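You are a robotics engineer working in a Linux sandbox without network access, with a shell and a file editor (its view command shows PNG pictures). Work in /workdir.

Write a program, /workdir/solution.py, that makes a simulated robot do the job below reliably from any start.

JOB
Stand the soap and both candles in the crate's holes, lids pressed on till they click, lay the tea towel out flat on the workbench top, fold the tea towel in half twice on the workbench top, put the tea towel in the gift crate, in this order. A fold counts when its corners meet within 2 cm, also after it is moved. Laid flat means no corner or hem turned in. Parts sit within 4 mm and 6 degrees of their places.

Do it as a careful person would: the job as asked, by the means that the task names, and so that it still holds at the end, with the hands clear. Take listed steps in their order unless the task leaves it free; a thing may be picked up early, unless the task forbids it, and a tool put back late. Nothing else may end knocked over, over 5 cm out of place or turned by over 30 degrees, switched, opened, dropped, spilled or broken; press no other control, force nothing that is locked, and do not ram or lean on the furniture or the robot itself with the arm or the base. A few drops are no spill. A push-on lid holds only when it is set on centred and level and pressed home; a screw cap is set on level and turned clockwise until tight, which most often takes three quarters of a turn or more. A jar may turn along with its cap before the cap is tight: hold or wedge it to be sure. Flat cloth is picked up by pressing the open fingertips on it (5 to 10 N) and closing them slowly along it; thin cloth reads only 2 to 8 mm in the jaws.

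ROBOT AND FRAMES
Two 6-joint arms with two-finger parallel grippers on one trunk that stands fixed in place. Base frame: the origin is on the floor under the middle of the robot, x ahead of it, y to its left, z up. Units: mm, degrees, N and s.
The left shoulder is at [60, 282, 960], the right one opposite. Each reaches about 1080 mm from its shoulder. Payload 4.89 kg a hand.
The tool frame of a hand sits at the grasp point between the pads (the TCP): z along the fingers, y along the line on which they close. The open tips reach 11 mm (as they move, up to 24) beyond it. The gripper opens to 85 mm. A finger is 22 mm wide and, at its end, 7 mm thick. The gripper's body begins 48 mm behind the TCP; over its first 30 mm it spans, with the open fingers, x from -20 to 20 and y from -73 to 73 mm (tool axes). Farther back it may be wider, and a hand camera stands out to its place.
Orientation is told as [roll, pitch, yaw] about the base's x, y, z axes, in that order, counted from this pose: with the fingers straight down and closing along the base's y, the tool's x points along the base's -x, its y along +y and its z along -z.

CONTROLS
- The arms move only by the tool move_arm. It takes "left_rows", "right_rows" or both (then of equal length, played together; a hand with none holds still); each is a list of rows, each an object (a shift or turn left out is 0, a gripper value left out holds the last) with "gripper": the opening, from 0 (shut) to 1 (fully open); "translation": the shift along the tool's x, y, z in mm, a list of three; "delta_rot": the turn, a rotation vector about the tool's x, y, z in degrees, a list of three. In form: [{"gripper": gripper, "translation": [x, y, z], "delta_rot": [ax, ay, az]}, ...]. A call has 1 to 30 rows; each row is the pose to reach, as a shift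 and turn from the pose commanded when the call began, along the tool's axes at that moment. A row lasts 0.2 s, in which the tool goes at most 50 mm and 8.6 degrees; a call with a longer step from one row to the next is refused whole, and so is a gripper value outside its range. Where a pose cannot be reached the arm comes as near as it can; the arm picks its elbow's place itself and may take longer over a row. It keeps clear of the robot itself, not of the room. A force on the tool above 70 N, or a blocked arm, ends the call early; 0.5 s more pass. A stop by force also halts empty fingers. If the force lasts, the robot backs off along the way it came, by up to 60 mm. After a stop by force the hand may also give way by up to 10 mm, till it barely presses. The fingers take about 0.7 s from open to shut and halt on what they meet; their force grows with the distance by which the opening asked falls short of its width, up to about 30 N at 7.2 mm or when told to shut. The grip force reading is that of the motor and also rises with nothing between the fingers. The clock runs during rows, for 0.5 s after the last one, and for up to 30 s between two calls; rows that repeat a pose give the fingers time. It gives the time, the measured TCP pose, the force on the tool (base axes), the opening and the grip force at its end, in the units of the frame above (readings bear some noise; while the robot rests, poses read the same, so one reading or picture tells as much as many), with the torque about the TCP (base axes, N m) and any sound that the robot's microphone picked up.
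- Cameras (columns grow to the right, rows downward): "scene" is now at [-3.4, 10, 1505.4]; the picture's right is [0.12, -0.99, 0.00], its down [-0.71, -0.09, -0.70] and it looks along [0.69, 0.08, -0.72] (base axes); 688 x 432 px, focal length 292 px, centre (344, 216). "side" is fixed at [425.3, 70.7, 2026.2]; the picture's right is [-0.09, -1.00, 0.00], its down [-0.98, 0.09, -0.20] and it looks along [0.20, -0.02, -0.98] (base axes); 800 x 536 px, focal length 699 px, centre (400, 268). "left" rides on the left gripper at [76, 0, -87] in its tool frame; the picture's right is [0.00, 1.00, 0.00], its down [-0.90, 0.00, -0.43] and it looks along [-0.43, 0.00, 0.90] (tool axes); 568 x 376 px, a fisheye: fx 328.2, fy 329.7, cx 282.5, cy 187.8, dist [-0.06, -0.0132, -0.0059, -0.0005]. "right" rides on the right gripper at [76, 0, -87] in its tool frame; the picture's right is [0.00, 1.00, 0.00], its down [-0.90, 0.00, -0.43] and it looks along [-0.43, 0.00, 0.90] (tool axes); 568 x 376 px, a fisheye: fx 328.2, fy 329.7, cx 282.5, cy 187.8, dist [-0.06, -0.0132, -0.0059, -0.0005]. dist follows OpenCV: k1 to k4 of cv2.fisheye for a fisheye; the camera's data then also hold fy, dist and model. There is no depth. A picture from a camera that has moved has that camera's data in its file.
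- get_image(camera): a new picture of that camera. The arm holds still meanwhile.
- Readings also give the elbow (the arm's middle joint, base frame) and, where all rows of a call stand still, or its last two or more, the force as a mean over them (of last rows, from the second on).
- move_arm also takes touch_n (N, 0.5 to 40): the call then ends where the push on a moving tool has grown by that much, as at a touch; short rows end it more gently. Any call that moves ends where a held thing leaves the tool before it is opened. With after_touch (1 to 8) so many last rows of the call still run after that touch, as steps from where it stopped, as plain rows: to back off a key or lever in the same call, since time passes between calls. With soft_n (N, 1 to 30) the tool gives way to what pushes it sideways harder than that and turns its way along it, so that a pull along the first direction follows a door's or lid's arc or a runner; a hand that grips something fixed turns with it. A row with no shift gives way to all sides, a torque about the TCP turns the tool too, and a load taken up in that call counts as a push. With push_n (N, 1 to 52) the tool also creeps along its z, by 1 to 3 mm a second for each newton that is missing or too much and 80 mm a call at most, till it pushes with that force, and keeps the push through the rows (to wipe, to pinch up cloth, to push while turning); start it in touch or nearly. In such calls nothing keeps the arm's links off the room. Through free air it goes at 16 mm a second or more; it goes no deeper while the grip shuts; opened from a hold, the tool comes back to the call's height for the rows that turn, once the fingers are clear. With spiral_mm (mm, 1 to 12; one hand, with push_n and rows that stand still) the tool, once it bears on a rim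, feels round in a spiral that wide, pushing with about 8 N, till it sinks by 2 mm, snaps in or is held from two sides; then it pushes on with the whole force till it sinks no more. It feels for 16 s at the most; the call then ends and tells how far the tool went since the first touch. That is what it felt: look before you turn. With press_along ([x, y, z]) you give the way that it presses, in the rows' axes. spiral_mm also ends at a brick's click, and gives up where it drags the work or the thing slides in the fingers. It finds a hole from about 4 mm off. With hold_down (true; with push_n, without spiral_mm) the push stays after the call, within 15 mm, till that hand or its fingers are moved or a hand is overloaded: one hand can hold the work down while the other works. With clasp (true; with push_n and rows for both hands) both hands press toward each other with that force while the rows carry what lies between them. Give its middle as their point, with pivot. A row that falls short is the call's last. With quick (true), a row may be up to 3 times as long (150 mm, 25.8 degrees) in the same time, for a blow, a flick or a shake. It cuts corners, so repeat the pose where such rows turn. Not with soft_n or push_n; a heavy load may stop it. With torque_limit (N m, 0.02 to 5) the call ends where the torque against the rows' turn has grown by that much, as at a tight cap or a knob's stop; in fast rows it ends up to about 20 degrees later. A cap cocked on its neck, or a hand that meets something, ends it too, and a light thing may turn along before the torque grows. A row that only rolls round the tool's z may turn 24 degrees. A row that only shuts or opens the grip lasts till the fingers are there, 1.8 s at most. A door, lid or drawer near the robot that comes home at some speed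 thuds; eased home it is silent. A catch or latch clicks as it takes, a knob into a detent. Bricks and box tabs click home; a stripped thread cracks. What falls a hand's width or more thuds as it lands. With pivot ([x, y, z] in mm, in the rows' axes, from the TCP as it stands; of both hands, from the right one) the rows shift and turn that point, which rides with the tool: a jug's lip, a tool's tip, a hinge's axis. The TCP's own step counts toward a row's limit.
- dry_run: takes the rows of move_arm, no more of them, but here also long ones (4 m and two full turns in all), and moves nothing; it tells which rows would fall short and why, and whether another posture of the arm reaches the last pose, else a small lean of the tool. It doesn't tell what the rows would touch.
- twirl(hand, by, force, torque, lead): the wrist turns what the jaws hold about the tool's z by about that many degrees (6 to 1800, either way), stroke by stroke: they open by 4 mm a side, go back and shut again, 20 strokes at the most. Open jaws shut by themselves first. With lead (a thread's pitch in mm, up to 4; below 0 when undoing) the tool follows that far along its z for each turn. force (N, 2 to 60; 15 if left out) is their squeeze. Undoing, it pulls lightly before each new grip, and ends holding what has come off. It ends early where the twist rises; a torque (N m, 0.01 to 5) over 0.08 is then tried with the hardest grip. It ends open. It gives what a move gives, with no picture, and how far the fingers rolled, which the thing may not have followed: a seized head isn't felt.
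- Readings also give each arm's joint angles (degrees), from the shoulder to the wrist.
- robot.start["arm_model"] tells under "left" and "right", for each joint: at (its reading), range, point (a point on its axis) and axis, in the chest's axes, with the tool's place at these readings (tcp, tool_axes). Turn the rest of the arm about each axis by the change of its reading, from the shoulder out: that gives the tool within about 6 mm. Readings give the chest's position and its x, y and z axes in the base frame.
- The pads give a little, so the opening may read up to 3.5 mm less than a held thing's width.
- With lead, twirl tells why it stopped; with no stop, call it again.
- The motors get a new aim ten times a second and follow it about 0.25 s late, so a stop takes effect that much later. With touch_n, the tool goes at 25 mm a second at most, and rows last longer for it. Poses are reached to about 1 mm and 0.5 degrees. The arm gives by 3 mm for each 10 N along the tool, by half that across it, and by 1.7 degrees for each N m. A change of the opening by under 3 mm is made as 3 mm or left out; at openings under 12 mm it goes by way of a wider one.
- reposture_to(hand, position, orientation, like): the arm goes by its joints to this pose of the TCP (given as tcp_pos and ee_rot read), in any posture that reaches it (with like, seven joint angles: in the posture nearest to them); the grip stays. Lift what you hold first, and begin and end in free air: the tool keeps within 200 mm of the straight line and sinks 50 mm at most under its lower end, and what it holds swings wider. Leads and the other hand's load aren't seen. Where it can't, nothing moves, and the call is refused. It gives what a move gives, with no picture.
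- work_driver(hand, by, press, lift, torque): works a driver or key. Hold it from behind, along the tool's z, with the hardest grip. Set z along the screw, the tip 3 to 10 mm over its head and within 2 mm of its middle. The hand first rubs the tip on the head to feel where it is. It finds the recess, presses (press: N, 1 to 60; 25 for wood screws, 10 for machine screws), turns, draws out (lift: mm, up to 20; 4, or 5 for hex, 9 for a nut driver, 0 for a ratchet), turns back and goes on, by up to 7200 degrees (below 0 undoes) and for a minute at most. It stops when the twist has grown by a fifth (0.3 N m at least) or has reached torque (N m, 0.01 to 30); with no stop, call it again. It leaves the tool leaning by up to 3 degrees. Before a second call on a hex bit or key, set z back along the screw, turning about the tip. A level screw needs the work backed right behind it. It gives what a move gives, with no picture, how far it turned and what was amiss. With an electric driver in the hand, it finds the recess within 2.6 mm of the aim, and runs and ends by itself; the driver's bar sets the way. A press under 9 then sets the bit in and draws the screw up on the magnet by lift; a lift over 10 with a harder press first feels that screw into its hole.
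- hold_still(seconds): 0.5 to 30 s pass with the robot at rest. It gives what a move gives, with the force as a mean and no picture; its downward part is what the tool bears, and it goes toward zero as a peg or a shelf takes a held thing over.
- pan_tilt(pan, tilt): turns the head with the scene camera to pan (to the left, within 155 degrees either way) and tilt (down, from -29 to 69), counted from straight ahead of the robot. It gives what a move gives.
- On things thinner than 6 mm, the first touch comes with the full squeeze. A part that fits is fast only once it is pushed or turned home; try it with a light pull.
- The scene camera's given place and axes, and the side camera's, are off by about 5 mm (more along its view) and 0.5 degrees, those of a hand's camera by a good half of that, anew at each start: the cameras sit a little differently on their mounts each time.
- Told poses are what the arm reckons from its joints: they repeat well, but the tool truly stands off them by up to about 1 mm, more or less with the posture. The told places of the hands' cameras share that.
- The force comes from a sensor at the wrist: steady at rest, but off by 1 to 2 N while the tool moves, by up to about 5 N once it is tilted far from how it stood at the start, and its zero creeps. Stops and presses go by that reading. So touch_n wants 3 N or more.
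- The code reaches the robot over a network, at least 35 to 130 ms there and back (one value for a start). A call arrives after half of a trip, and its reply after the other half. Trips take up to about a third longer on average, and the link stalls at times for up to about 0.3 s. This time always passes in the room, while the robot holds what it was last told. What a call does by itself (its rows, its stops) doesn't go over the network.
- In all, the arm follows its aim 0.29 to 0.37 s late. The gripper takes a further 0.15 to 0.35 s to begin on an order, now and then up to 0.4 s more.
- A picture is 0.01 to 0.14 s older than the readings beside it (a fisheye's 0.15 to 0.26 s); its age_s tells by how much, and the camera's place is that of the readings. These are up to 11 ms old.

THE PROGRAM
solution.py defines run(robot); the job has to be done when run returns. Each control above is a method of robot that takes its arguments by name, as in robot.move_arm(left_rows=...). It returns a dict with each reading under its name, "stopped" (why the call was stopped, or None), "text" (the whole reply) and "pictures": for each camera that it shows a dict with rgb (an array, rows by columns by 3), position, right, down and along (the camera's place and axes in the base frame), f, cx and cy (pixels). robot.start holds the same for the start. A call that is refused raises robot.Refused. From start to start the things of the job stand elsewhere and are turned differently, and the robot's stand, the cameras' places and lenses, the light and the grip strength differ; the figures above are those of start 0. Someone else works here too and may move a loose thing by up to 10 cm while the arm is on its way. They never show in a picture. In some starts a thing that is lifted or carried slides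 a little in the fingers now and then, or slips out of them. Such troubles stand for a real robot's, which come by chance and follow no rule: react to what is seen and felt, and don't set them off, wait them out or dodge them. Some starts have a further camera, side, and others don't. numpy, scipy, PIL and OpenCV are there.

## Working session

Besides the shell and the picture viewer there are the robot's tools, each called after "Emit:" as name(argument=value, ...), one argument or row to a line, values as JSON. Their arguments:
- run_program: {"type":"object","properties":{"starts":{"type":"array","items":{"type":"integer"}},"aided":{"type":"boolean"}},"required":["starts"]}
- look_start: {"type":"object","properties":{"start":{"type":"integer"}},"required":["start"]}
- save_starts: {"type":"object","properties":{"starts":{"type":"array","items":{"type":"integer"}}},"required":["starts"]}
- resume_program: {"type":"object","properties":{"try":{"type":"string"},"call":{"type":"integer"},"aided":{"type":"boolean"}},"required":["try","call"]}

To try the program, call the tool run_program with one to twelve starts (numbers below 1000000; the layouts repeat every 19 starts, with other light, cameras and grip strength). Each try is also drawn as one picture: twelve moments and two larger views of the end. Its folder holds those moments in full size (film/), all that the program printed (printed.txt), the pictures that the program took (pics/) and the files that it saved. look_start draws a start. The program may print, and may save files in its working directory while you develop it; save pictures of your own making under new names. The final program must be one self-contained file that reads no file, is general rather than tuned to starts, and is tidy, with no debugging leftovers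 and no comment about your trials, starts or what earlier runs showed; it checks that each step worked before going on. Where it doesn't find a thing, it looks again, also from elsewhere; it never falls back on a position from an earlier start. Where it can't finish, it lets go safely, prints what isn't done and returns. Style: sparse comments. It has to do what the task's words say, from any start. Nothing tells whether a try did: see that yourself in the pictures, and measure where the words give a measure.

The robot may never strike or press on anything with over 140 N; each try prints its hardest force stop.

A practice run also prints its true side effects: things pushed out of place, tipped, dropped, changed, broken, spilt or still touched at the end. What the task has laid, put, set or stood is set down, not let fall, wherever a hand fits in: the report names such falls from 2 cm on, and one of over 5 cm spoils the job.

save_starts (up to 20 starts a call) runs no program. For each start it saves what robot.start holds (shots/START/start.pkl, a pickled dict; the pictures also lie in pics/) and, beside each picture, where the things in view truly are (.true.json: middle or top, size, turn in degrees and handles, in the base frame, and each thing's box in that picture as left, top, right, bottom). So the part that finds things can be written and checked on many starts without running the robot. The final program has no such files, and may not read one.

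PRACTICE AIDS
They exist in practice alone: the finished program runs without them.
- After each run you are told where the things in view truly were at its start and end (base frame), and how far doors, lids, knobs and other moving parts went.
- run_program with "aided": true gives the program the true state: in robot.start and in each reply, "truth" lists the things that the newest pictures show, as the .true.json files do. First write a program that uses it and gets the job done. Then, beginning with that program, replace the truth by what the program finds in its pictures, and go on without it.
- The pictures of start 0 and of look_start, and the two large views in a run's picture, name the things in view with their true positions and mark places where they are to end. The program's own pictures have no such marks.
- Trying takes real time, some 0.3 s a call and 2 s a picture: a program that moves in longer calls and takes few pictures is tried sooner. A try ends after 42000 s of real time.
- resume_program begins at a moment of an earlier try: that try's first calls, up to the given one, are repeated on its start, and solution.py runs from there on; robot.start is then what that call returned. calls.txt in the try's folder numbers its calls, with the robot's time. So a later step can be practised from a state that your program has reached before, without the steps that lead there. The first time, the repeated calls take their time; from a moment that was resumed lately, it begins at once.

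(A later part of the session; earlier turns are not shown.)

View /workdir/viz/m.png

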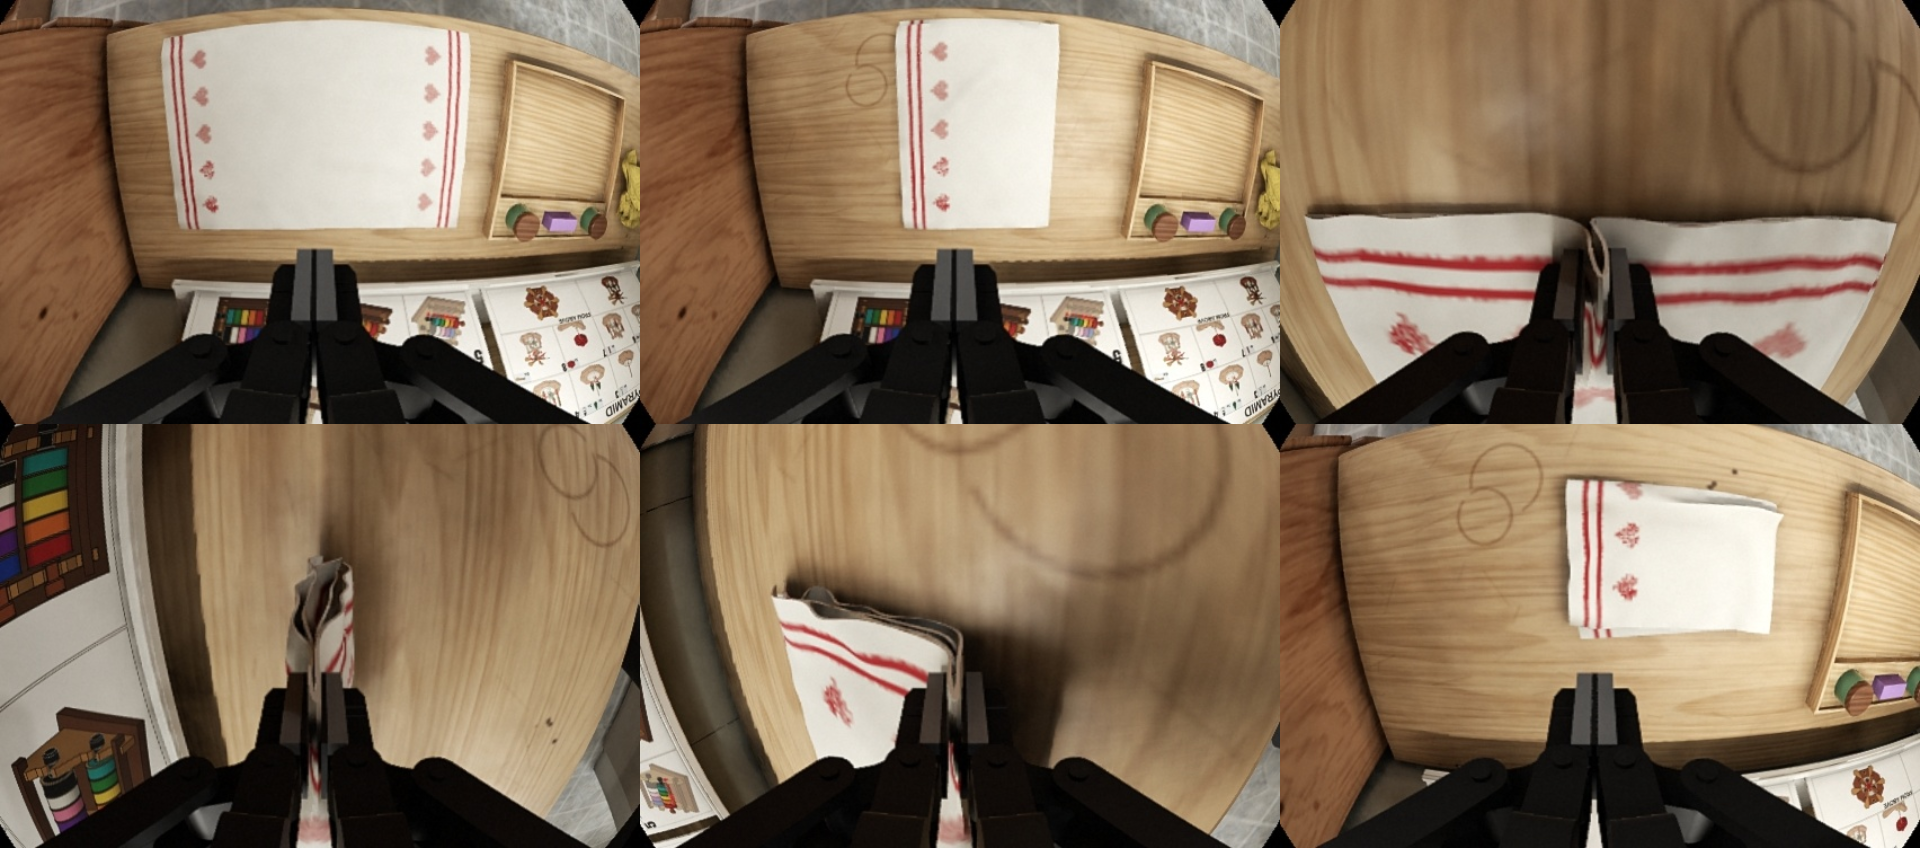

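```bash
cd /workdir; ls -d runs/0[34]*; for d in runs/03[2-9]_* runs/04*; do grep -H -B3 -A3 "TW down" $d/log.txt 2>/dev/null | grep -E "TW (pinch|hung|down)|c[0-9]+ \[" | cut -c6-170 ; done | head -150
```

```text
runs/030_start14
runs/031_start0
runs/031_start1
runs/031_start10
runs/031_start11
runs/031_start2
runs/031_start3
runs/031_start4
runs/031_start5
runs/031_start6
runs/031_start7
runs/031_start8
runs/031_start9
runs/032_start10
runs/032_start11
runs/032_start12
runs/032_start13
runs/032_start14
runs/032_start15
runs/032_start16
runs/032_start17
runs/032_start18
runs/032_start7
runs/032_start8
runs/032_start9
runs/033_start14
runs/034_start14
runs/035_start14
runs/036_start14
runs/037_start14
runs/038_start14
runs/039_start14
runs/040_start14
runs/041_start14
runs/042_start14
runs/043_start9
runs/044_start18
runs/045_start18
runs/046_start18
runs/047_start18
runs/048_start17
032_start10/log.txt-822 c355 TW hung [[342, 184, 22], [338, 158, 27], [17, 166, 26], [26, 164, 21]] 0.1 256.0
032_start10/log.txt-822 c355 [2.5, 2.5]
032_start10/log.txt:830 c358 TW down [[347, 234, 1], [339, 216, 5], [14, 216, 3], [21, 226, 1]] 0.5 26.0
032_start10/log.txt-885 c378 TW hung [[300, 224, 30], [308, 212, 54], [284, 218, 27], [288, 226, 27]] 0.1 195.0
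032_start10/log.txt-885 c378 [3.7, 5.3]
032_start10/log.txt:890 c380 TW down [[236, 222, 2], [213, 204, 6], [228, 218, 1], [236, 228, 1]] 0.2 40.0
032_start10/log.txt-942 c404 TW hung [[254, 702, 78], [256, 684, 116], [238, 692, 73], [239, 706, 74]] 0.1 235.0
032_start10/log.txt-942 c404 [4.0, 4.7]
032_start10/log.txt:947 c406 TW down [[234, 702, 9], [199, 680, 9], [227, 694, 7], [229, 708, 8]] 0.2 47.0
032_start11/log.txt-899 c394 TW hung [[14, 214, 23], [29, 228, 22], [345, 228, 23], [340, 212, 22]] 0.1 258.0
032_start11/log.txt-899 c394 [2.8, 2.5]
032_start11/log.txt:906 c396 TW down [[11, 256, 7], [18, 262, 1], [344, 264, 4], [339, 256, 3]] 0.5 26.0
032_start11/log.txt-958 c416 TW hung [[287, 212, 28], [272, 246, 1], [303, 216, 24], [303, 204, 44]] 0.1 189.0
032_start11/log.txt-958 c416 [5.3, 3.6]
032_start11/log.txt:964 c418 TW down [[221, 212, 1], [243, 254, 1], [236, 214, 7], [217, 202, 6]] 0.2 36.0
032_start12/log.txt-4122 c1655 TW hung [[14, 170, 25], [22, 186, 22], [342, 191, 21], [322, 174, 26]] 0.1 253.0
032_start12/log.txt-4122 c1655 [2.7, 2.4]
032_start12/log.txt:4131 c1658 TW down [[12, 215, 1], [18, 217, 1], [344, 221, 2], [330, 216, 1]] 0.5 23.0
032_start12/log.txt-4189 c1678 TW hung [[284, 226, 13], [300, 242, 6], [296, 219, 29], [298, 211, 65]] 0.1 189.0
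032_start12/log.txt-4189 c1678 [3.7, 3.7]
032_start12/log.txt:4194 c1680 TW down [[242, 226, 1], [254, 241, 12], [232, 214, 4], [214, 208, 1]] 0.3 35.0
032_start13/log.txt-3113 c1284 TW hung [[21, 210, 24], [27, 212, 21], [339, 212, 20], [322, 179, 32]] 0.1 256.0
032_start13/log.txt-3113 c1284 [2.5, 2.5]
032_start13/log.txt:3120 c1286 TW down [[15, 256, 3], [17, 259, 1], [341, 259, 6], [332, 260, 21]] 0.5 25.0
032_start13/log.txt-3178 c1306 TW hung [[290, 214, 32], [290, 220, 29], [310, 214, 33], [323, 214, 58]] 0.1 187.0
032_start13/log.txt-3178 c1306 [8.0, 4.0]
032_start13/log.txt:3183 c1308 TW down [[226, 217, 1], [235, 222, 1], [233, 214, 14], [207, 214, 29]] 0.2 38.0
032_start13/log.txt-3236 c1332 TW hung [[239, 727, 25], [255, 720, 45], [265, 688, 76], [281, 677, 129]] 0.1 232.0
032_start13/log.txt-3236 c1332 [6.0, 4.5]
032_start13/log.txt:3242 c1334 TW down [[235, 726, 7], [257, 726, 7], [238, 686, 8], [200, 675, 39]] 0.2 44.0
032_start14/log.txt-446 c201 TW hung [[21, 205, 26], [22, 218, 20], [343, 216, 21], [340, 198, 24]] 0.1 256.0
032_start14/log.txt-446 c201 [2.8, 2.3]
032_start14/log.txt:453 c203 TW down [[19, 257, 6], [15, 263, 1], [342, 257, 1], [343, 256, 3]] 0.5 26.0
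032_start14/log.txt-507 c223 TW hung [[279, 216, 33], [288, 227, 12], [294, 211, 28], [313, 209, 49]] 0.1 191.0
032_start14/log.txt-507 c223 [7.1, 3.9]
032_start14/log.txt:513 c225 TW down [[219, 213, 1], [246, 223, 1], [233, 207, 2], [217, 204, 6]] 0.2 37.0
032_start14/log.txt-564 c249 TW hung [[292, 697, 76], [315, 705, 67], [316, 685, 81], [329, 677, 117]] 0.1 240.0
032_start14/log.txt-564 c249 [6.9, 4.4]
032_start14/log.txt:569 c251 TW down [[292, 687, 7], [295, 703, 7], [303, 678, 20], [280, 671, 17]] 0.2 63.0
032_start15/log.txt-1576 c664 TW hung [[20, 174, 19], [20, 170, 25], [340, 168, 25], [320, 202, 27]] 0.1 254.0
032_start15/log.txt-1576 c664 [2.9, 2.9]
032_start15/log.txt:1585 c667 TW down [[16, 218, 1], [14, 218, 3], [340, 216, 3], [336, 220, 1]] 0.5 24.0
032_start15/log.txt-1638 c687 TW hung [[288, 220, 17], [274, 212, 36], [306, 236, 34], [286, 226, 32]] 0.1 190.0
032_start15/log.txt-1638 c687 [2.9, 4.0]
032_start15/log.txt:1643 c689 TW down [[242, 216, 1], [220, 208, 4], [234, 236, 9], [238, 222, 3]] 0.3 35.0
032_start15/log.txt-1692 c713 TW hung [[242, 690, 41], [238, 682, 58], [258, 684, 92], [242, 688, 73]] 0.1 224.0
032_start15/log.txt-1692 c713 [9.7, 5.3]
032_start15/log.txt:1697 c715 TW down [[218, 692, 7], [216, 686, 7], [232, 682, 16], [252, 686, 9]] 0.2 37.0
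032_start16/log.txt-687 c303 TW hung [[24, 177, 24], [18, 162, 32], [340, 157, 30], [337, 193, 21]] 0.1 257.0
032_start16/log.txt-687 c303 [2.1, 2.4]
032_start16/log.txt:696 c306 TW down [[18, 218, 3], [18, 215, 7], [342, 221, 1], [337, 248, 1]] 0.5 27.0
032_start16/log.txt-744 c326 TW hung [[269, 225, 31], [271, 217, 50], [301, 244, 32], [284, 244, 26]] 0.1 184.0
032_start16/log.txt-744 c326 [6.3, 6.0]
032_start16/log.txt:749 c328 TW down [[233, 221, 1], [204, 214, 1], [232, 237, 5], [238, 236, 2]] 0.2 33.0
032_start16/log.txt-800 c352 TW hung [[238, 695, 73], [234, 690, 87], [263, 703, 95], [242, 714, 74]] 0.1 228.0
032_start16/log.txt-800 c352 [6.3, 6.3]
032_start16/log.txt:806 c354 TW down [[213, 701, 8], [210, 691, 7], [221, 699, 24], [230, 708, 11]] 0.2 46.0
032_start17/log.txt-1211 c532 TW hung [[342, 198, 28], [324, 245, 27], [28, 209, 20], [30, 207, 31]] 0.1 256.0
032_start17/log.txt-1211 c532 [2.5, 2.5]
032_start17/log.txt:1219 c535 TW down [[340, 256, 1], [320, 272, 1], [30, 324, 1], [22, 263, 1]] 0.5 25.0
032_start17/log.txt-1268 c555 TW hung [[306, 205, 48], [282, 226, 58], [290, 234, 12], [278, 222, 36]] 0.1 180.0
032_start17/log.txt-1268 c555 [7.6, 5.0]
032_start17/log.txt:1273 c557 TW down [[216, 202, 5], [206, 225, 7], [240, 228, 12], [202, 220, 7]] 0.2 30.0
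032_start17/log.txt-1320 c581 TW hung [[256, 665, 111], [246, 689, 121], [252, 691, 73], [248, 683, 92]] 0.1 234.0
032_start17/log.txt-1320 c581 [7.2, 6.5]
032_start17/log.txt:1326 c583 TW down [[212, 665, 15], [204, 689, 12], [242, 691, 20], [216, 686, 16]] 0.2 43.0
032_start18/log.txt-772 c336 TW hung [[16, 188, 25], [36, 210, 22], [345, 224, 21], [331, 192, 23]] 0.1 256.0
032_start18/log.txt-772 c336 [2.8, 2.8]
032_start18/log.txt:780 c339 TW down [[14, 258, 4], [22, 272, 1], [345, 262, 5], [340, 260, 13]] 0.5 23.0
032_start18/log.txt-830 c359 TW hung [[269, 214, 30], [278, 226, 28], [302, 210, 31], [320, 212, 52]] 0.1 191.0
032_start18/log.txt-830 c359 [3.6, 6.4]
032_start18/log.txt:836 c361 TW down [[224, 214, 1], [235, 226, 1], [235, 212, 7], [217, 206, 15]] 0.2 37.0
032_start18/log.txt-887 c385 TW hung [[212, 662, 93], [212, 676, 78], [224, 670, 81], [242, 680, 102]] 0.1 235.0
032_start18/log.txt-887 c385 [4.0, 5.2]
032_start18/log.txt:892 c387 TW down [[174, 664, 7], [200, 678, 7], [201, 672, 13], [191, 674, 19]] 0.2 45.0
032_start7/log.txt-628 c269 TW hung [[341, 222, 28], [345, 224, 21], [24, 206, 18], [26, 192, 24]] 0.1 256.0
032_start7/log.txt-628 c269 [2.9, 2.3]
032_start7/log.txt:635 c271 TW down [[344, 256, 2], [345, 258, 1], [18, 258, 1], [18, 254, 4]] 0.5 25.0
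032_start7/log.txt-692 c291 TW hung [[289, 204, 44], [289, 212, 28], [279, 216, 28], [278, 214, 35]] 0.1 180.0
032_start7/log.txt-692 c291 [7.2, 7.2]
032_start7/log.txt:698 c293 TW down [[222, 202, 3], [237, 210, 2], [234, 214, 1], [216, 210, 1]] 0.2 33.0
032_start7/log.txt-750 c317 TW hung [[322, 670, 113], [326, 682, 90], [311, 686, 87], [307, 708, 55]] 0.1 232.0
032_start7/log.txt-750 c317 [6.8, 5.2]
032_start7/log.txt:755 c319 TW down [[286, 672, 7], [304, 682, 8], [298, 684, 7], [262, 706, 7]] 0.2 51.0
032_start8/log.txt-526 c245 TW hung [[26, 198, 23], [32, 208, 19], [350, 220, 21], [336, 216, 27]] 0.1 255.0
032_start8/log.txt-526 c245 [2.3, 2.3]
032_start8/log.txt:534 c248 TW down [[20, 256, 5], [24, 258, 2], [348, 260, 1], [346, 256, 2]] 0.5 25.0
032_start8/log.txt-581 c268 TW hung [[274, 218, 29], [278, 222, 27], [290, 220, 21], [294, 210, 42]] 0.1 189.0
032_start8/log.txt-581 c268 [3.6, 4.8]
032_start8/log.txt:586 c270 TW down [[226, 218, 1], [232, 222, 1], [238, 220, 4], [222, 208, 4]] 0.2 36.0
032_start8/log.txt-637 c294 TW hung [[328, 706, 59], [330, 700, 82], [336, 694, 82], [338, 686, 107]] 0.1 233.0
032_start8/log.txt-637 c294 [4.4, 5.2]
032_start8/log.txt:642 c296 TW down [[320, 706, 7], [302, 700, 8], [308, 694, 10], [294, 686, 10]] 0.2 54.0
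032_start9/log.txt-1787 c786 TW hung [[340, 185, 25], [328, 234, 18], [18, 219, 16], [32, 188, 24]] 0.1 250.0
032_start9/log.txt-1787 c786 [2.7, 2.7]
032_start9/log.txt:1795 c789 TW down [[348, 259, 7], [326, 272, 1], [16, 260, 2], [24, 256, 6]] 0.5 25.0
032_start9/log.txt-1845 c809 TW hung [[318, 211, 35], [294, 219, 39], [286, 224, 11], [274, 212, 45]] 0.1 190.0
032_start9/log.txt-1845 c809 [7.5, 3.9]
032_start9/log.txt:1850 c811 TW down [[232, 210, 10], [234, 213, 1], [250, 225, 1], [214, 212, 1]] 0.2 39.0
032_start9/log.txt-1899 c835 TW hung [[264, 672, 98], [242, 678, 95], [242, 688, 74], [238, 673, 104]] 0.1 233.0
032_start9/log.txt-1899 c835 [7.2, 6.3]
032_start9/log.txt:1906 c837 TW down [[144, 704, 34], [196, 702, 62], [208, 724, 68], [188, 702, 31]] 0.2 69.0
033_start14/log.txt-490 c219 TW hung [[282, 213, 37], [297, 217, 29], [303, 214, 30], [307, 215, 33]] 0.1 193.0
033_start14/log.txt-490 c219 [6.4, 6.0]
033_start14/log.txt:496 c221 TW down [[227, 214, 1], [237, 217, 1], [238, 213, 3], [237, 214, 6]] 0.2 36.0
034_start14/log.txt-490 c219 TW hung [[54, 258, 7], [51, 261, 1], [311, 258, 2], [311, 258, 3]] 0.4 36.0
034_start14/log.txt-490 c219 [12.0, 13.1]
034_start14/log.txt:496 c221 TW down [[54, 258, 7], [51, 261, 1], [311, 258, 2], [311, 258, 3]] 0.4 36.0
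035_start14/log.txt-491 c220 TW hung [[276, 211, 35], [287, 214, 29], [313, 211, 29], [316, 212, 33]] 0.1 189.0
035_start14/log.txt-491 c220 [4.8, 4.4]
035_start14/log.txt:496 c222 TW down [[224, 210, 1], [233, 214, 2], [236, 210, 5], [235, 212, 8]] 0.2 37.0
036_start14/log.txt-497 c219 TW hung [[277, 210, 38], [287, 214, 30], [309, 210, 30], [312, 212, 34]] 0.1 191.0
036_start14/log.txt-497 c219 [4.4, 4.8]
036_start14/log.txt:502 c221 TW down [[224, 212, 1], [236, 216, 1], [238, 211, 2], [237, 212, 5]] 0.2 35.0
036_start14/log.txt-516 c227 [41, -1000, 71]
037_start14/log.txt-498 c221 TW hung [[274, 213, 34], [283, 217, 30], [299, 210, 29], [309, 212, 32]] 0.1 190.0
037_start14/log.txt-498 c221 [4.4, 4.4]
037_start14/log.txt:503 c223 TW down [[225, 213, 1], [233, 217, 1], [235, 210, 2], [234, 212, 4]] 0.2 36.0
037_start14/log.txt-552 c244 TW hung [[187, 692, 136], [195, 697, 136], [197, 691, 136], [194, 688, 151]] 0.1 200.0
037_start14/log.txt-552 c244 [8.5, 14.7]
037_start14/log.txt:557 c246 TW down [[254, 696, 7], [258, 699, 7], [259, 693, 7], [279, 687, 9]] 0.2 52.0
038_start14/log.txt-497 c221 TW hung [[274, 212, 36], [283, 219, 30], [302, 209, 30], [307, 212, 32]] 0.1 190.0
038_start14/log.txt-497 c221 [3.7, 4.4]
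038_start14/log.txt:502 c223 TW down [[224, 215, 1], [233, 219, 1], [235, 209, 2], [235, 212, 4]] 0.2 36.0
038_start14/log.txt-548 c244 TW hung [[336, 706, 98], [349, 709, 102], [357, 702, 103], [362, 710, 112]] 0.1 207.0
038_start14/log.txt-548 c244 [7.1, 8.1]
038_start14/log.txt:553 c246 TW down [[309, 704, 7], [313, 700, 8], [318, 693, 8], [318, 696, 10]] 0.2 58.0
039_start14/log.txt-549 c225 TW hung [[333, 702, 90], [356, 706, 113], [364, 699, 117], [366, 702, 120]] 0.1 201.0
039_start14/log.txt-549 c225 [7.1, 8.1]
039_start14/log.txt:554 c227 TW down [[322, 700, 7], [305, 696, 12], [307, 688, 13], [310, 692, 16]] 0.2 57.0
040_start14/log.txt-556 c247 TW hung [[339, 703, 105], [347, 708, 104], [353, 702, 106], [356, 705, 127]] 0.1 251.0
040_start14/log.txt-556 c247 [5.5, 8.1]
040_start14/log.txt:561 c249 TW down [[280, 701, 7], [283, 707, 9], [285, 699, 10], [269, 699, 12]] 0.2 60.0
041_start14/log.txt-550 c244 TW pinch [[119, 220, 1], [127, 226, 1], [130, 216, 2], [129, 218, 4]] 0.2 38.0
041_start14/log.txt-563 c247 TW hung [[338, 699, 87], [363, 698, 86], [365, 688, 87], [369, 689, 95]] 0.1 243.0
041_start14/log.txt-563 c247 [3.9, 4.4]
041_start14/log.txt:569 c249 TW down [[303, 695, 7], [311, 697, 8], [321, 689, 8], [320, 690, 10]] 0.2 54.0
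042_start14/log.txt-571 c251 TW pinch [[119, 220, 1], [128, 226, 1], [131, 216, 2], [130, 219, 4]] 0.2 43.0
042_start14/log.txt-583 c254 TW hung [[342, 681, 76], [360, 686, 74], [368, 671, 82], [371, 674, 86]] 0.1 234.0
042_start14/log.txt-583 c254 [3.9, 5.3]
042_start14/log.txt:588 c256 TW down [[308, 682, 7], [322, 689, 7], [321, 671, 7], [321, 675, 9]] 0.2 49.0
048_start17/log.txt-1225 c544 TW pinch [[350, 124, 1], [338, 554, 19], [18, 555, 2], [26, 124, 1]] 0.9 19.0
048_start17/log.txt-1234 c547 TW hung [[340, 151, 26], [324, 194, 26], [30, 167, 20], [26, 161, 30]] 0.1 255.0
048_start17/log.txt-1234 c547 [2.2, 2.5]
048_start17/log.txt:1243 c550 TW down [[342, 257, 2], [340, 257, 1], [14, 259, 1], [20, 257, 4]] 0.5 25.0
048_start17/log.txt-1276 c565 TW pinch [[312, 257, 2], [312, 257, 1], [46, 258, 1], [56, 257, 5]] 0.4 32.0
048_start17/log.txt-1282 c567 TW hung [[300, 298, 33], [288, 300, 29], [284, 311, 7], [288, 303, 30]] 0.1 187.0
048_start17/log.txt-1282 c567 [7.6, 3.6]
048_start17/log.txt:1288 c569 TW down [[232, 299, 9], [234, 298, 2], [252, 311, 1], [204, 305, 11]] 0.2 35.0
```

```bash
cd /workdir/runs/048_start17; python3 - <<'EOF'
import cv2,numpy as np
def crop(n,x0,y0,x1,y1):
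    return cv2.resize(cv2.imread(n+'.jpg')[y0:y1,x0:x1],(640,640),interpolation=cv2.INTER_CUBIC)
a=[crop('v565_pinch',220,160,340,280),crop('v567_hung',220,100,360,240),crop('v569_down',100,100,320,320)]
b=[crop('v575_survey',235,20,465,250),crop('v584_survey',150,20,450,320),crop('v556_survey',190,0,410,220)]
cv2.imwrite('/workdir/viz/m.png',np.vstack([np.hstack(a),np.hstack(b)]))
EOF
ls film pics | head -40; cat printed.txt | tail -5
```

```text
film:
00_0s.png
01_46s.png
02_94s.png
03_141s.png
04_201s.png
05_298s.png
06_467s.png
07_647s.png
08_799s.png
09_938s.png
10_1158s.png
11_1321s.png

pics:
575_right.json
575_right.png
578_right.json
578_right.png
579_right.json
579_right.png
584_right.json
584_right.png
589_right.json
589_right.png
592_right.json
592_right.png
593_right.json
593_right.png
597_left.json
597_left.png
598_right.json
598_right.png
603_right.json
603_right.png
606_right.json
606_right.png
609_right.json
609_right.png
614_right.json
```

View /workdir/viz/m.png

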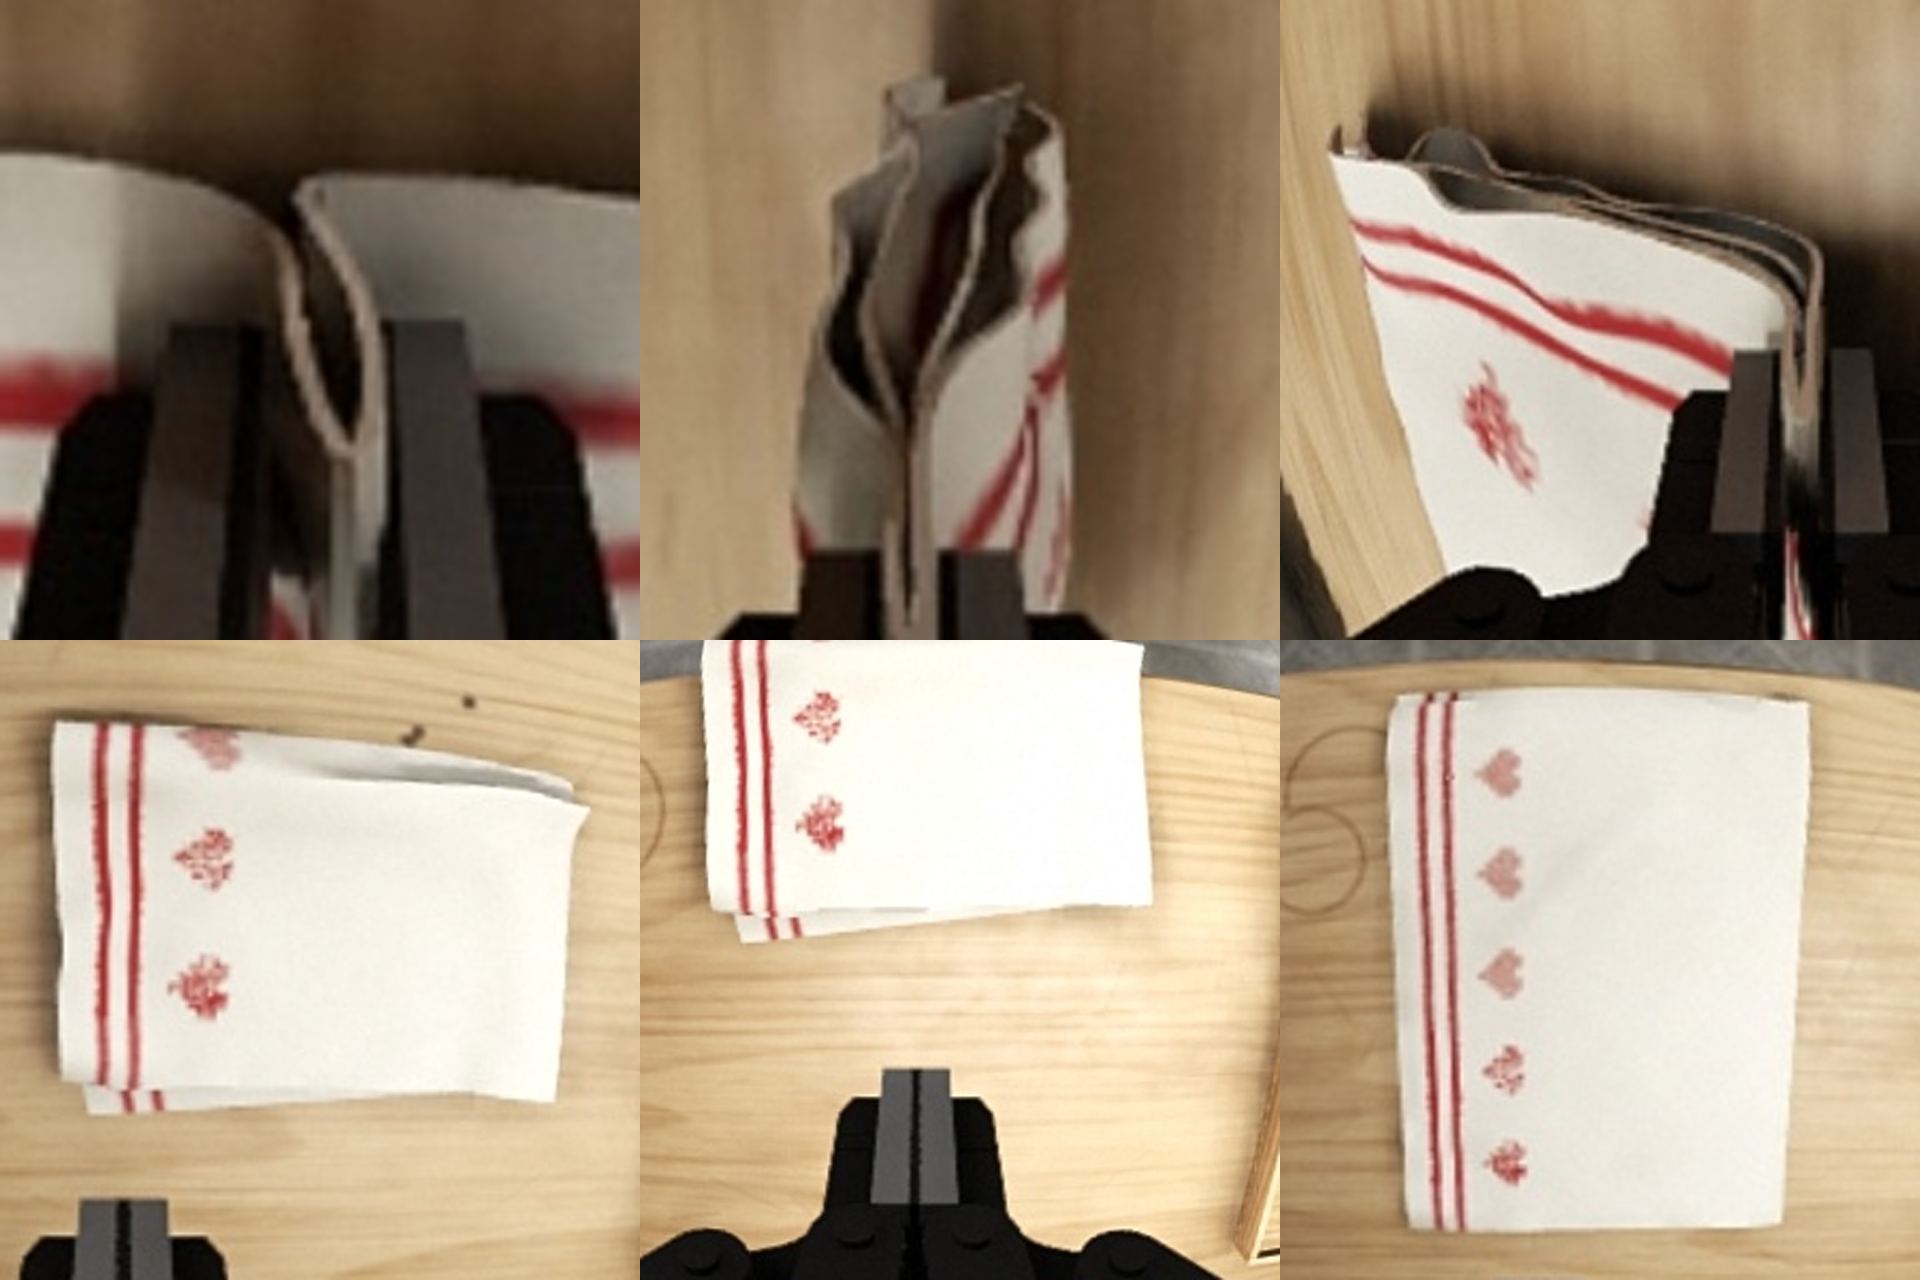

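```bash
cd /workdir; grep -h "TW survey" runs/032_*/log.txt | grep -E "\[-[0-9]+, [0-9]+, -?[0-9]+\].*\[-[0-9]+, " | cut -c1-120 | head -24; cat dev/f2.py; cat dev/par.sh; sed -n 100,165p src/c_camera.py
```

```text
327 c150 TW survey [[-17, 118, -77], [-14, 578, -82], [224, 584, 4], [225, 118, 1]] 0.8 11.0
744 c322 TW survey [[238, 596, 2], [240, 128, 3], [-18, 124, -67], [-16, 584, -68]] 0.8 9.0
641 c286 TW survey [[58, 68, 1], [234, 506, 1], [-8, 548, -77], [-2, 110, -87]] 0.6 30.0
794 c352 TW survey [[-15, 104, -78], [-27, 556, -93], [217, 584, 1], [236, 110, 4]] 0.8 6.0
1204 c496 TW survey [[-18, 104, -78], [-18, 543, -147], [134, 545, 8], [228, 159, 1]] 0.6 27.0
3874 c1557 TW survey [[164, 91, 9], [234, 548, 1], [-22, 589, -73], [-30, 149, -116]] 0.7 13.0
4031 c1622 TW survey [[-10, 112, -77], [-30, 568, -85], [220, 590, 1], [234, 117, 1]] 0.8 7.0
2244 c919 TW survey [[161, 603, 3], [222, 150, 10], [-17, 107, -77], [-15, 552, -139]] 0.7 23.0
2862 c1172 TW survey [[-25, 103, -75], [-22, 529, -130], [158, 597, 1], [225, 133, 16]] 0.7 16.0
3028 c1251 TW survey [[-18, 110, -65], [-16, 570, -66], [237, 583, 1], [233, 111, 18]] 0.8 18.0
361 c168 TW survey [[-24, 112, -66], [-22, 574, -65], [242, 570, 1], [239, 99, 2]] 0.8 7.0
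1476 c622 TW survey [[-20, 556, -112], [-10, 106, -76], [232, 120, 2], [178, 586, 14]] 0.7 14.0
591 c261 TW survey [[-17, 583, -72], [-10, 129, -130], [178, 89, 1], [240, 555, 3]] 0.7 6.0
1134 c499 TW survey [[234, 98, 1], [226, 560, 22], [-10, 562, -78], [-2, 110, -74]] 0.8 22.0
691 c303 TW survey [[-25, 106, -99], [-7, 552, -80], [228, 558, 3], [207, 90, 9]] 0.7 10.0
548 c236 TW survey [[234, 92, 1], [234, 566, 1], [-9, 556, -79], [-16, 96, -79]] 0.8 6.0
449 c212 TW survey [[-14, 108, -77], [-2, 568, -80], [236, 576, 1], [238, 106, 1]] 0.8 6.0
1055 c490 TW survey [[224, 550, 1], [206, 94, 1], [-22, 80, -86], [-10, 523, -87]] 0.7 8.0
1169 c537 TW survey [[206, 595, 1], [222, 119, 7], [-12, 107, -51], [-12, 568, -75]] 0.8 10.0
1574 c698 TW survey [[-6, 110, -73], [-8, 564, -73], [174, 579, 1], [172, 107, 2]] 0.7 9.0
1691 c745 TW survey [[200, 103, 2], [200, 571, 9], [-12, 575, -111], [-28, 111, -107]] 0.7 9.0
from fake import *
import traceback,time
class FF:
    def __init__(s,B,x0,y0,dx,dy):
        o=np.array([B.front+x0,B.right+y0]); s.corners=o+np.array([[0,0],[dx,0],[dx,dy],[0,dy]]); s.cloth=s
    middle=Frame.middle
    def shows(s,*a): return True
    def edges_in(s,e): return np.ones(9,bool)
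def step(name,f,out,a):
    a.least=1e9; t=time.time()
    try: f(); out.append('%s %.0f(%.0fs)'%(name,a.least,time.time()-t))
    except Exception as e: out.append('%s FAIL %s @%s'%(name,str(e)[:30],' '.join('%s:%d'%(q.name,q.lineno) for q in traceback.extract_tb(e.__traceback__)[2:-1])))
which=sys.argv[2].split(',') if len(sys.argv)>2 else os.environ.get('STEPS','edge,lay,wipe,f1,f2,crate').split(',')
for s in range(int(sys.argv[1]),19,2):
    B=true_bench(s); a=FA(B); P=Packer(a); P.crate=true_crate(s); P.filled={k:[True]*len(v) for k,v in P.filled.items()}
    P.left_limit=lambda:B.right+986
    home=P.crate; pend=[]; out=[]; g['LOG']=lambda *v:None
    def lac():
        if pend: P.crate=pend.pop()
        assert a.look('left',at(P.crate.xy,766),330,0); B.loose=P.crate.walls()+P.packed(); return type('S',(),{'hand':'left'})
    real=P.slide_crate
    def slide(goal,w): pend[:]=[goal,P.crate]; real(goal,w); pend.clear()
    P.slide_crate=slide; P.look_at_crate=lac; B.loose=P.crate.walls()+P.packed()
    of=a.fingers
    def fing(gaps,**o):
        of(gaps,**o)
        if pend and gaps.get('left')==[0.0]*3: a.state['left_finger_gap']=6
    a.fingers=fing
    step('room',lambda:(P.park('right'),P.make_room(640)),out,a)
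    S=Spreader(a,P); F=Folder(a,P); logs=[]
    g['LOG']=lambda *v:logs.append(v)
    le=S.left_end()-B.right; y0=le-300-239
    cs=[Corner(np.array([B.front+16,B.right+y0]),heading(45),heading(0),heading(90)),Corner(np.array([B.front+16,B.right+y0+478]),heading(-45),heading(0),heading(-90))]
    FC.view=type('V',(),dict(x=np.full(9000,B.front+215),y=np.full(9000,B.right+le-300))); FC.mask=FC.seen=np.ones(9000,bool); FC.corner_near=lambda s,xy,w:min(s.corners,key=lambda c:dist(c.tip,xy))
    S.cloth_in=lambda sh:FC(cs)
    if 'edge' in which:
        step('survey',lambda:S.survey(),out,a)
        step('edge',lambda:S.take_long_edge(*cs),out,a)
        a.taut=[464,464]
        step('lay',lambda:S.lay(S.stretch()) or 1/0,out,a); S.held.clear()
    if 'wipe' in which:
        step('wipe',lambda:(S.survey(),S.wipe({h:(np.array([B.front+225,B.right+y]),np.array([B.front+320,B.right+y])) for h,y in(('right',y0+23),('left',y0+455))})),out,a)
    fr=FF(B,16,y0,326,478); F.cloth_in=lambda sh:fr; g['Frame']=lambda c:c
    if 'f1' in which: step('press',lambda:(F.survey(),F.press_corners(fr)),out,a)
    if 'f1' in which: step('f1',lambda:(F.survey(),F.fold_once(fr)),out,a); F.held.clear()
    fr=FF(B,16,le-130-239,326,239)
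    if 'f2' in which: step('f2',lambda:(F.survey(),F.fold_again(fr)),out,a); F.held.clear()
    fr=FF(B,85,max(330,min(le-190,-110-B.right))-120,168,239); fr.sides=np.array([168,239,168,239.])
    ow=F.wipe
    def wp(*v):
        ow(*v); fr.corners=fr.corners-[117,0]
    F.wipe=wp
    if 'crate' in which: step('crate',lambda:(F.survey(('right',150,330,400)),F.put_in_crate(fr),P.park('right'),P.park('left')),out,a)
    step('home',lambda:(P.slide_crate(home,10),P.park('left')),out,a)
    info=[v for v in logs if v[0] in("line","bring")]
    print('%2d'%s,round(B.front),round(B.right),' '.join(out),str(info).replace(' ','').replace("'",''),flush=True)
export OMP_NUM_THREADS=1 OPENBLAS_NUM_THREADS=1; (timeout 500 python3 $1 0 > /tmp/a0.txt 2>&1 &  timeout 500 python3 $1 1 > /tmp/a1.txt 2>&1; wait); cat /tmp/a0.txt /tmp/a1.txt | sort | cut -c1-260
                t = (x - o[0]) / np.minimum(d[..., 0], -1e-6)
                y, back = abs(o[1] + t * d[..., 1]), tip_reach(gap) + 4 - (o[2] + t * d[..., 2])
                outer = gap / 2 + 12 + np.clip(back - 28, 0, 22) * 0.9
                hidden[(back > 0) & (y < outer) & ((y > gap / 2 - 3.5) | (back > 62))] = 1
            hidden[d @ r.T @ self.axes[:, 2] < 0.52] = 1
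        self._clear = hidden == 0
        return self._clear


class TopView:
    """A picture redrawn from straight above on the level z; rows run along x, columns along y."""

    def __init__(self, shot, low, high, z, step=1.0):
        self.shot, self.low, self.z, self.step = shot, np.array(low, float), z, step
        self.x, self.y = np.meshgrid(np.arange(low[0], high[0], step), np.arange(low[1], high[1], step),
                                     indexing="ij")
        uv = shot.pixels(np.dstack([self.x, self.y, np.full_like(self.x, z)])).astype(np.float32)
        self.rgb = cv2.remap(shot.rgb, uv, None, cv2.INTER_CUBIC).astype(np.float32)
        self.seen = cv2.remap(shot.clear().astype(np.uint8) * 255, uv, None, cv2.INTER_LINEAR) > 250

    def place(self, cells):
        return self.low + self.step * np.asarray(cells, float)

    def sample(self, layer, xy):
        cells = (np.asarray(xy, float) - self.low) / self.step
        return ndimage.map_coordinates(np.asarray(layer, np.float32), np.moveaxis(cells, -1, 0), order=1)

    def logs(self, blur):
        return np.log(cv2.GaussianBlur(self.rgb, (0, 0), blur / self.step).clip(0) + 6)


def disc(radius):
    return cv2.getStructuringElement(cv2.MORPH_ELLIPSE, (2 * radius + 1, 2 * radius + 1))


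def opened(mask, radius):
    return cv2.morphologyEx(mask.astype(np.uint8), cv2.MORPH_OPEN, disc(radius)) > 0


def closed(mask, radius):
    return cv2.morphologyEx(mask.astype(np.uint8), cv2.MORPH_CLOSE, disc(radius)) > 0


def grown(mask, radius):
    return cv2.dilate(mask.astype(np.uint8), disc(radius)) > 0


def local_mean(values, where, sigma):
    """Mean of the values at the nearest places that count."""
    size = values.shape[::-1]
    small = [cv2.resize(a.astype(np.float32), None, fx=0.25, fy=0.25, interpolation=cv2.INTER_AREA)
             for a in (values * where, where)]
    total, weight = (cv2.GaussianBlur(a, (0, 0), sigma / 4) + 0.01 * cv2.GaussianBlur(a, (0, 0), sigma)
                     + 1e-5 * a.mean() for a in small)
    return cv2.resize(total / np.maximum(weight, 1e-12), size)


def fit_line(points):
    middle = points.mean(0)
    return middle, np.linalg.svd(points - middle, full_matrices=False)[2][0]


def crossing(p, d, q, e):
    return p + d * (normal(e) @ (q - p)) / (normal(e) @ d)
```

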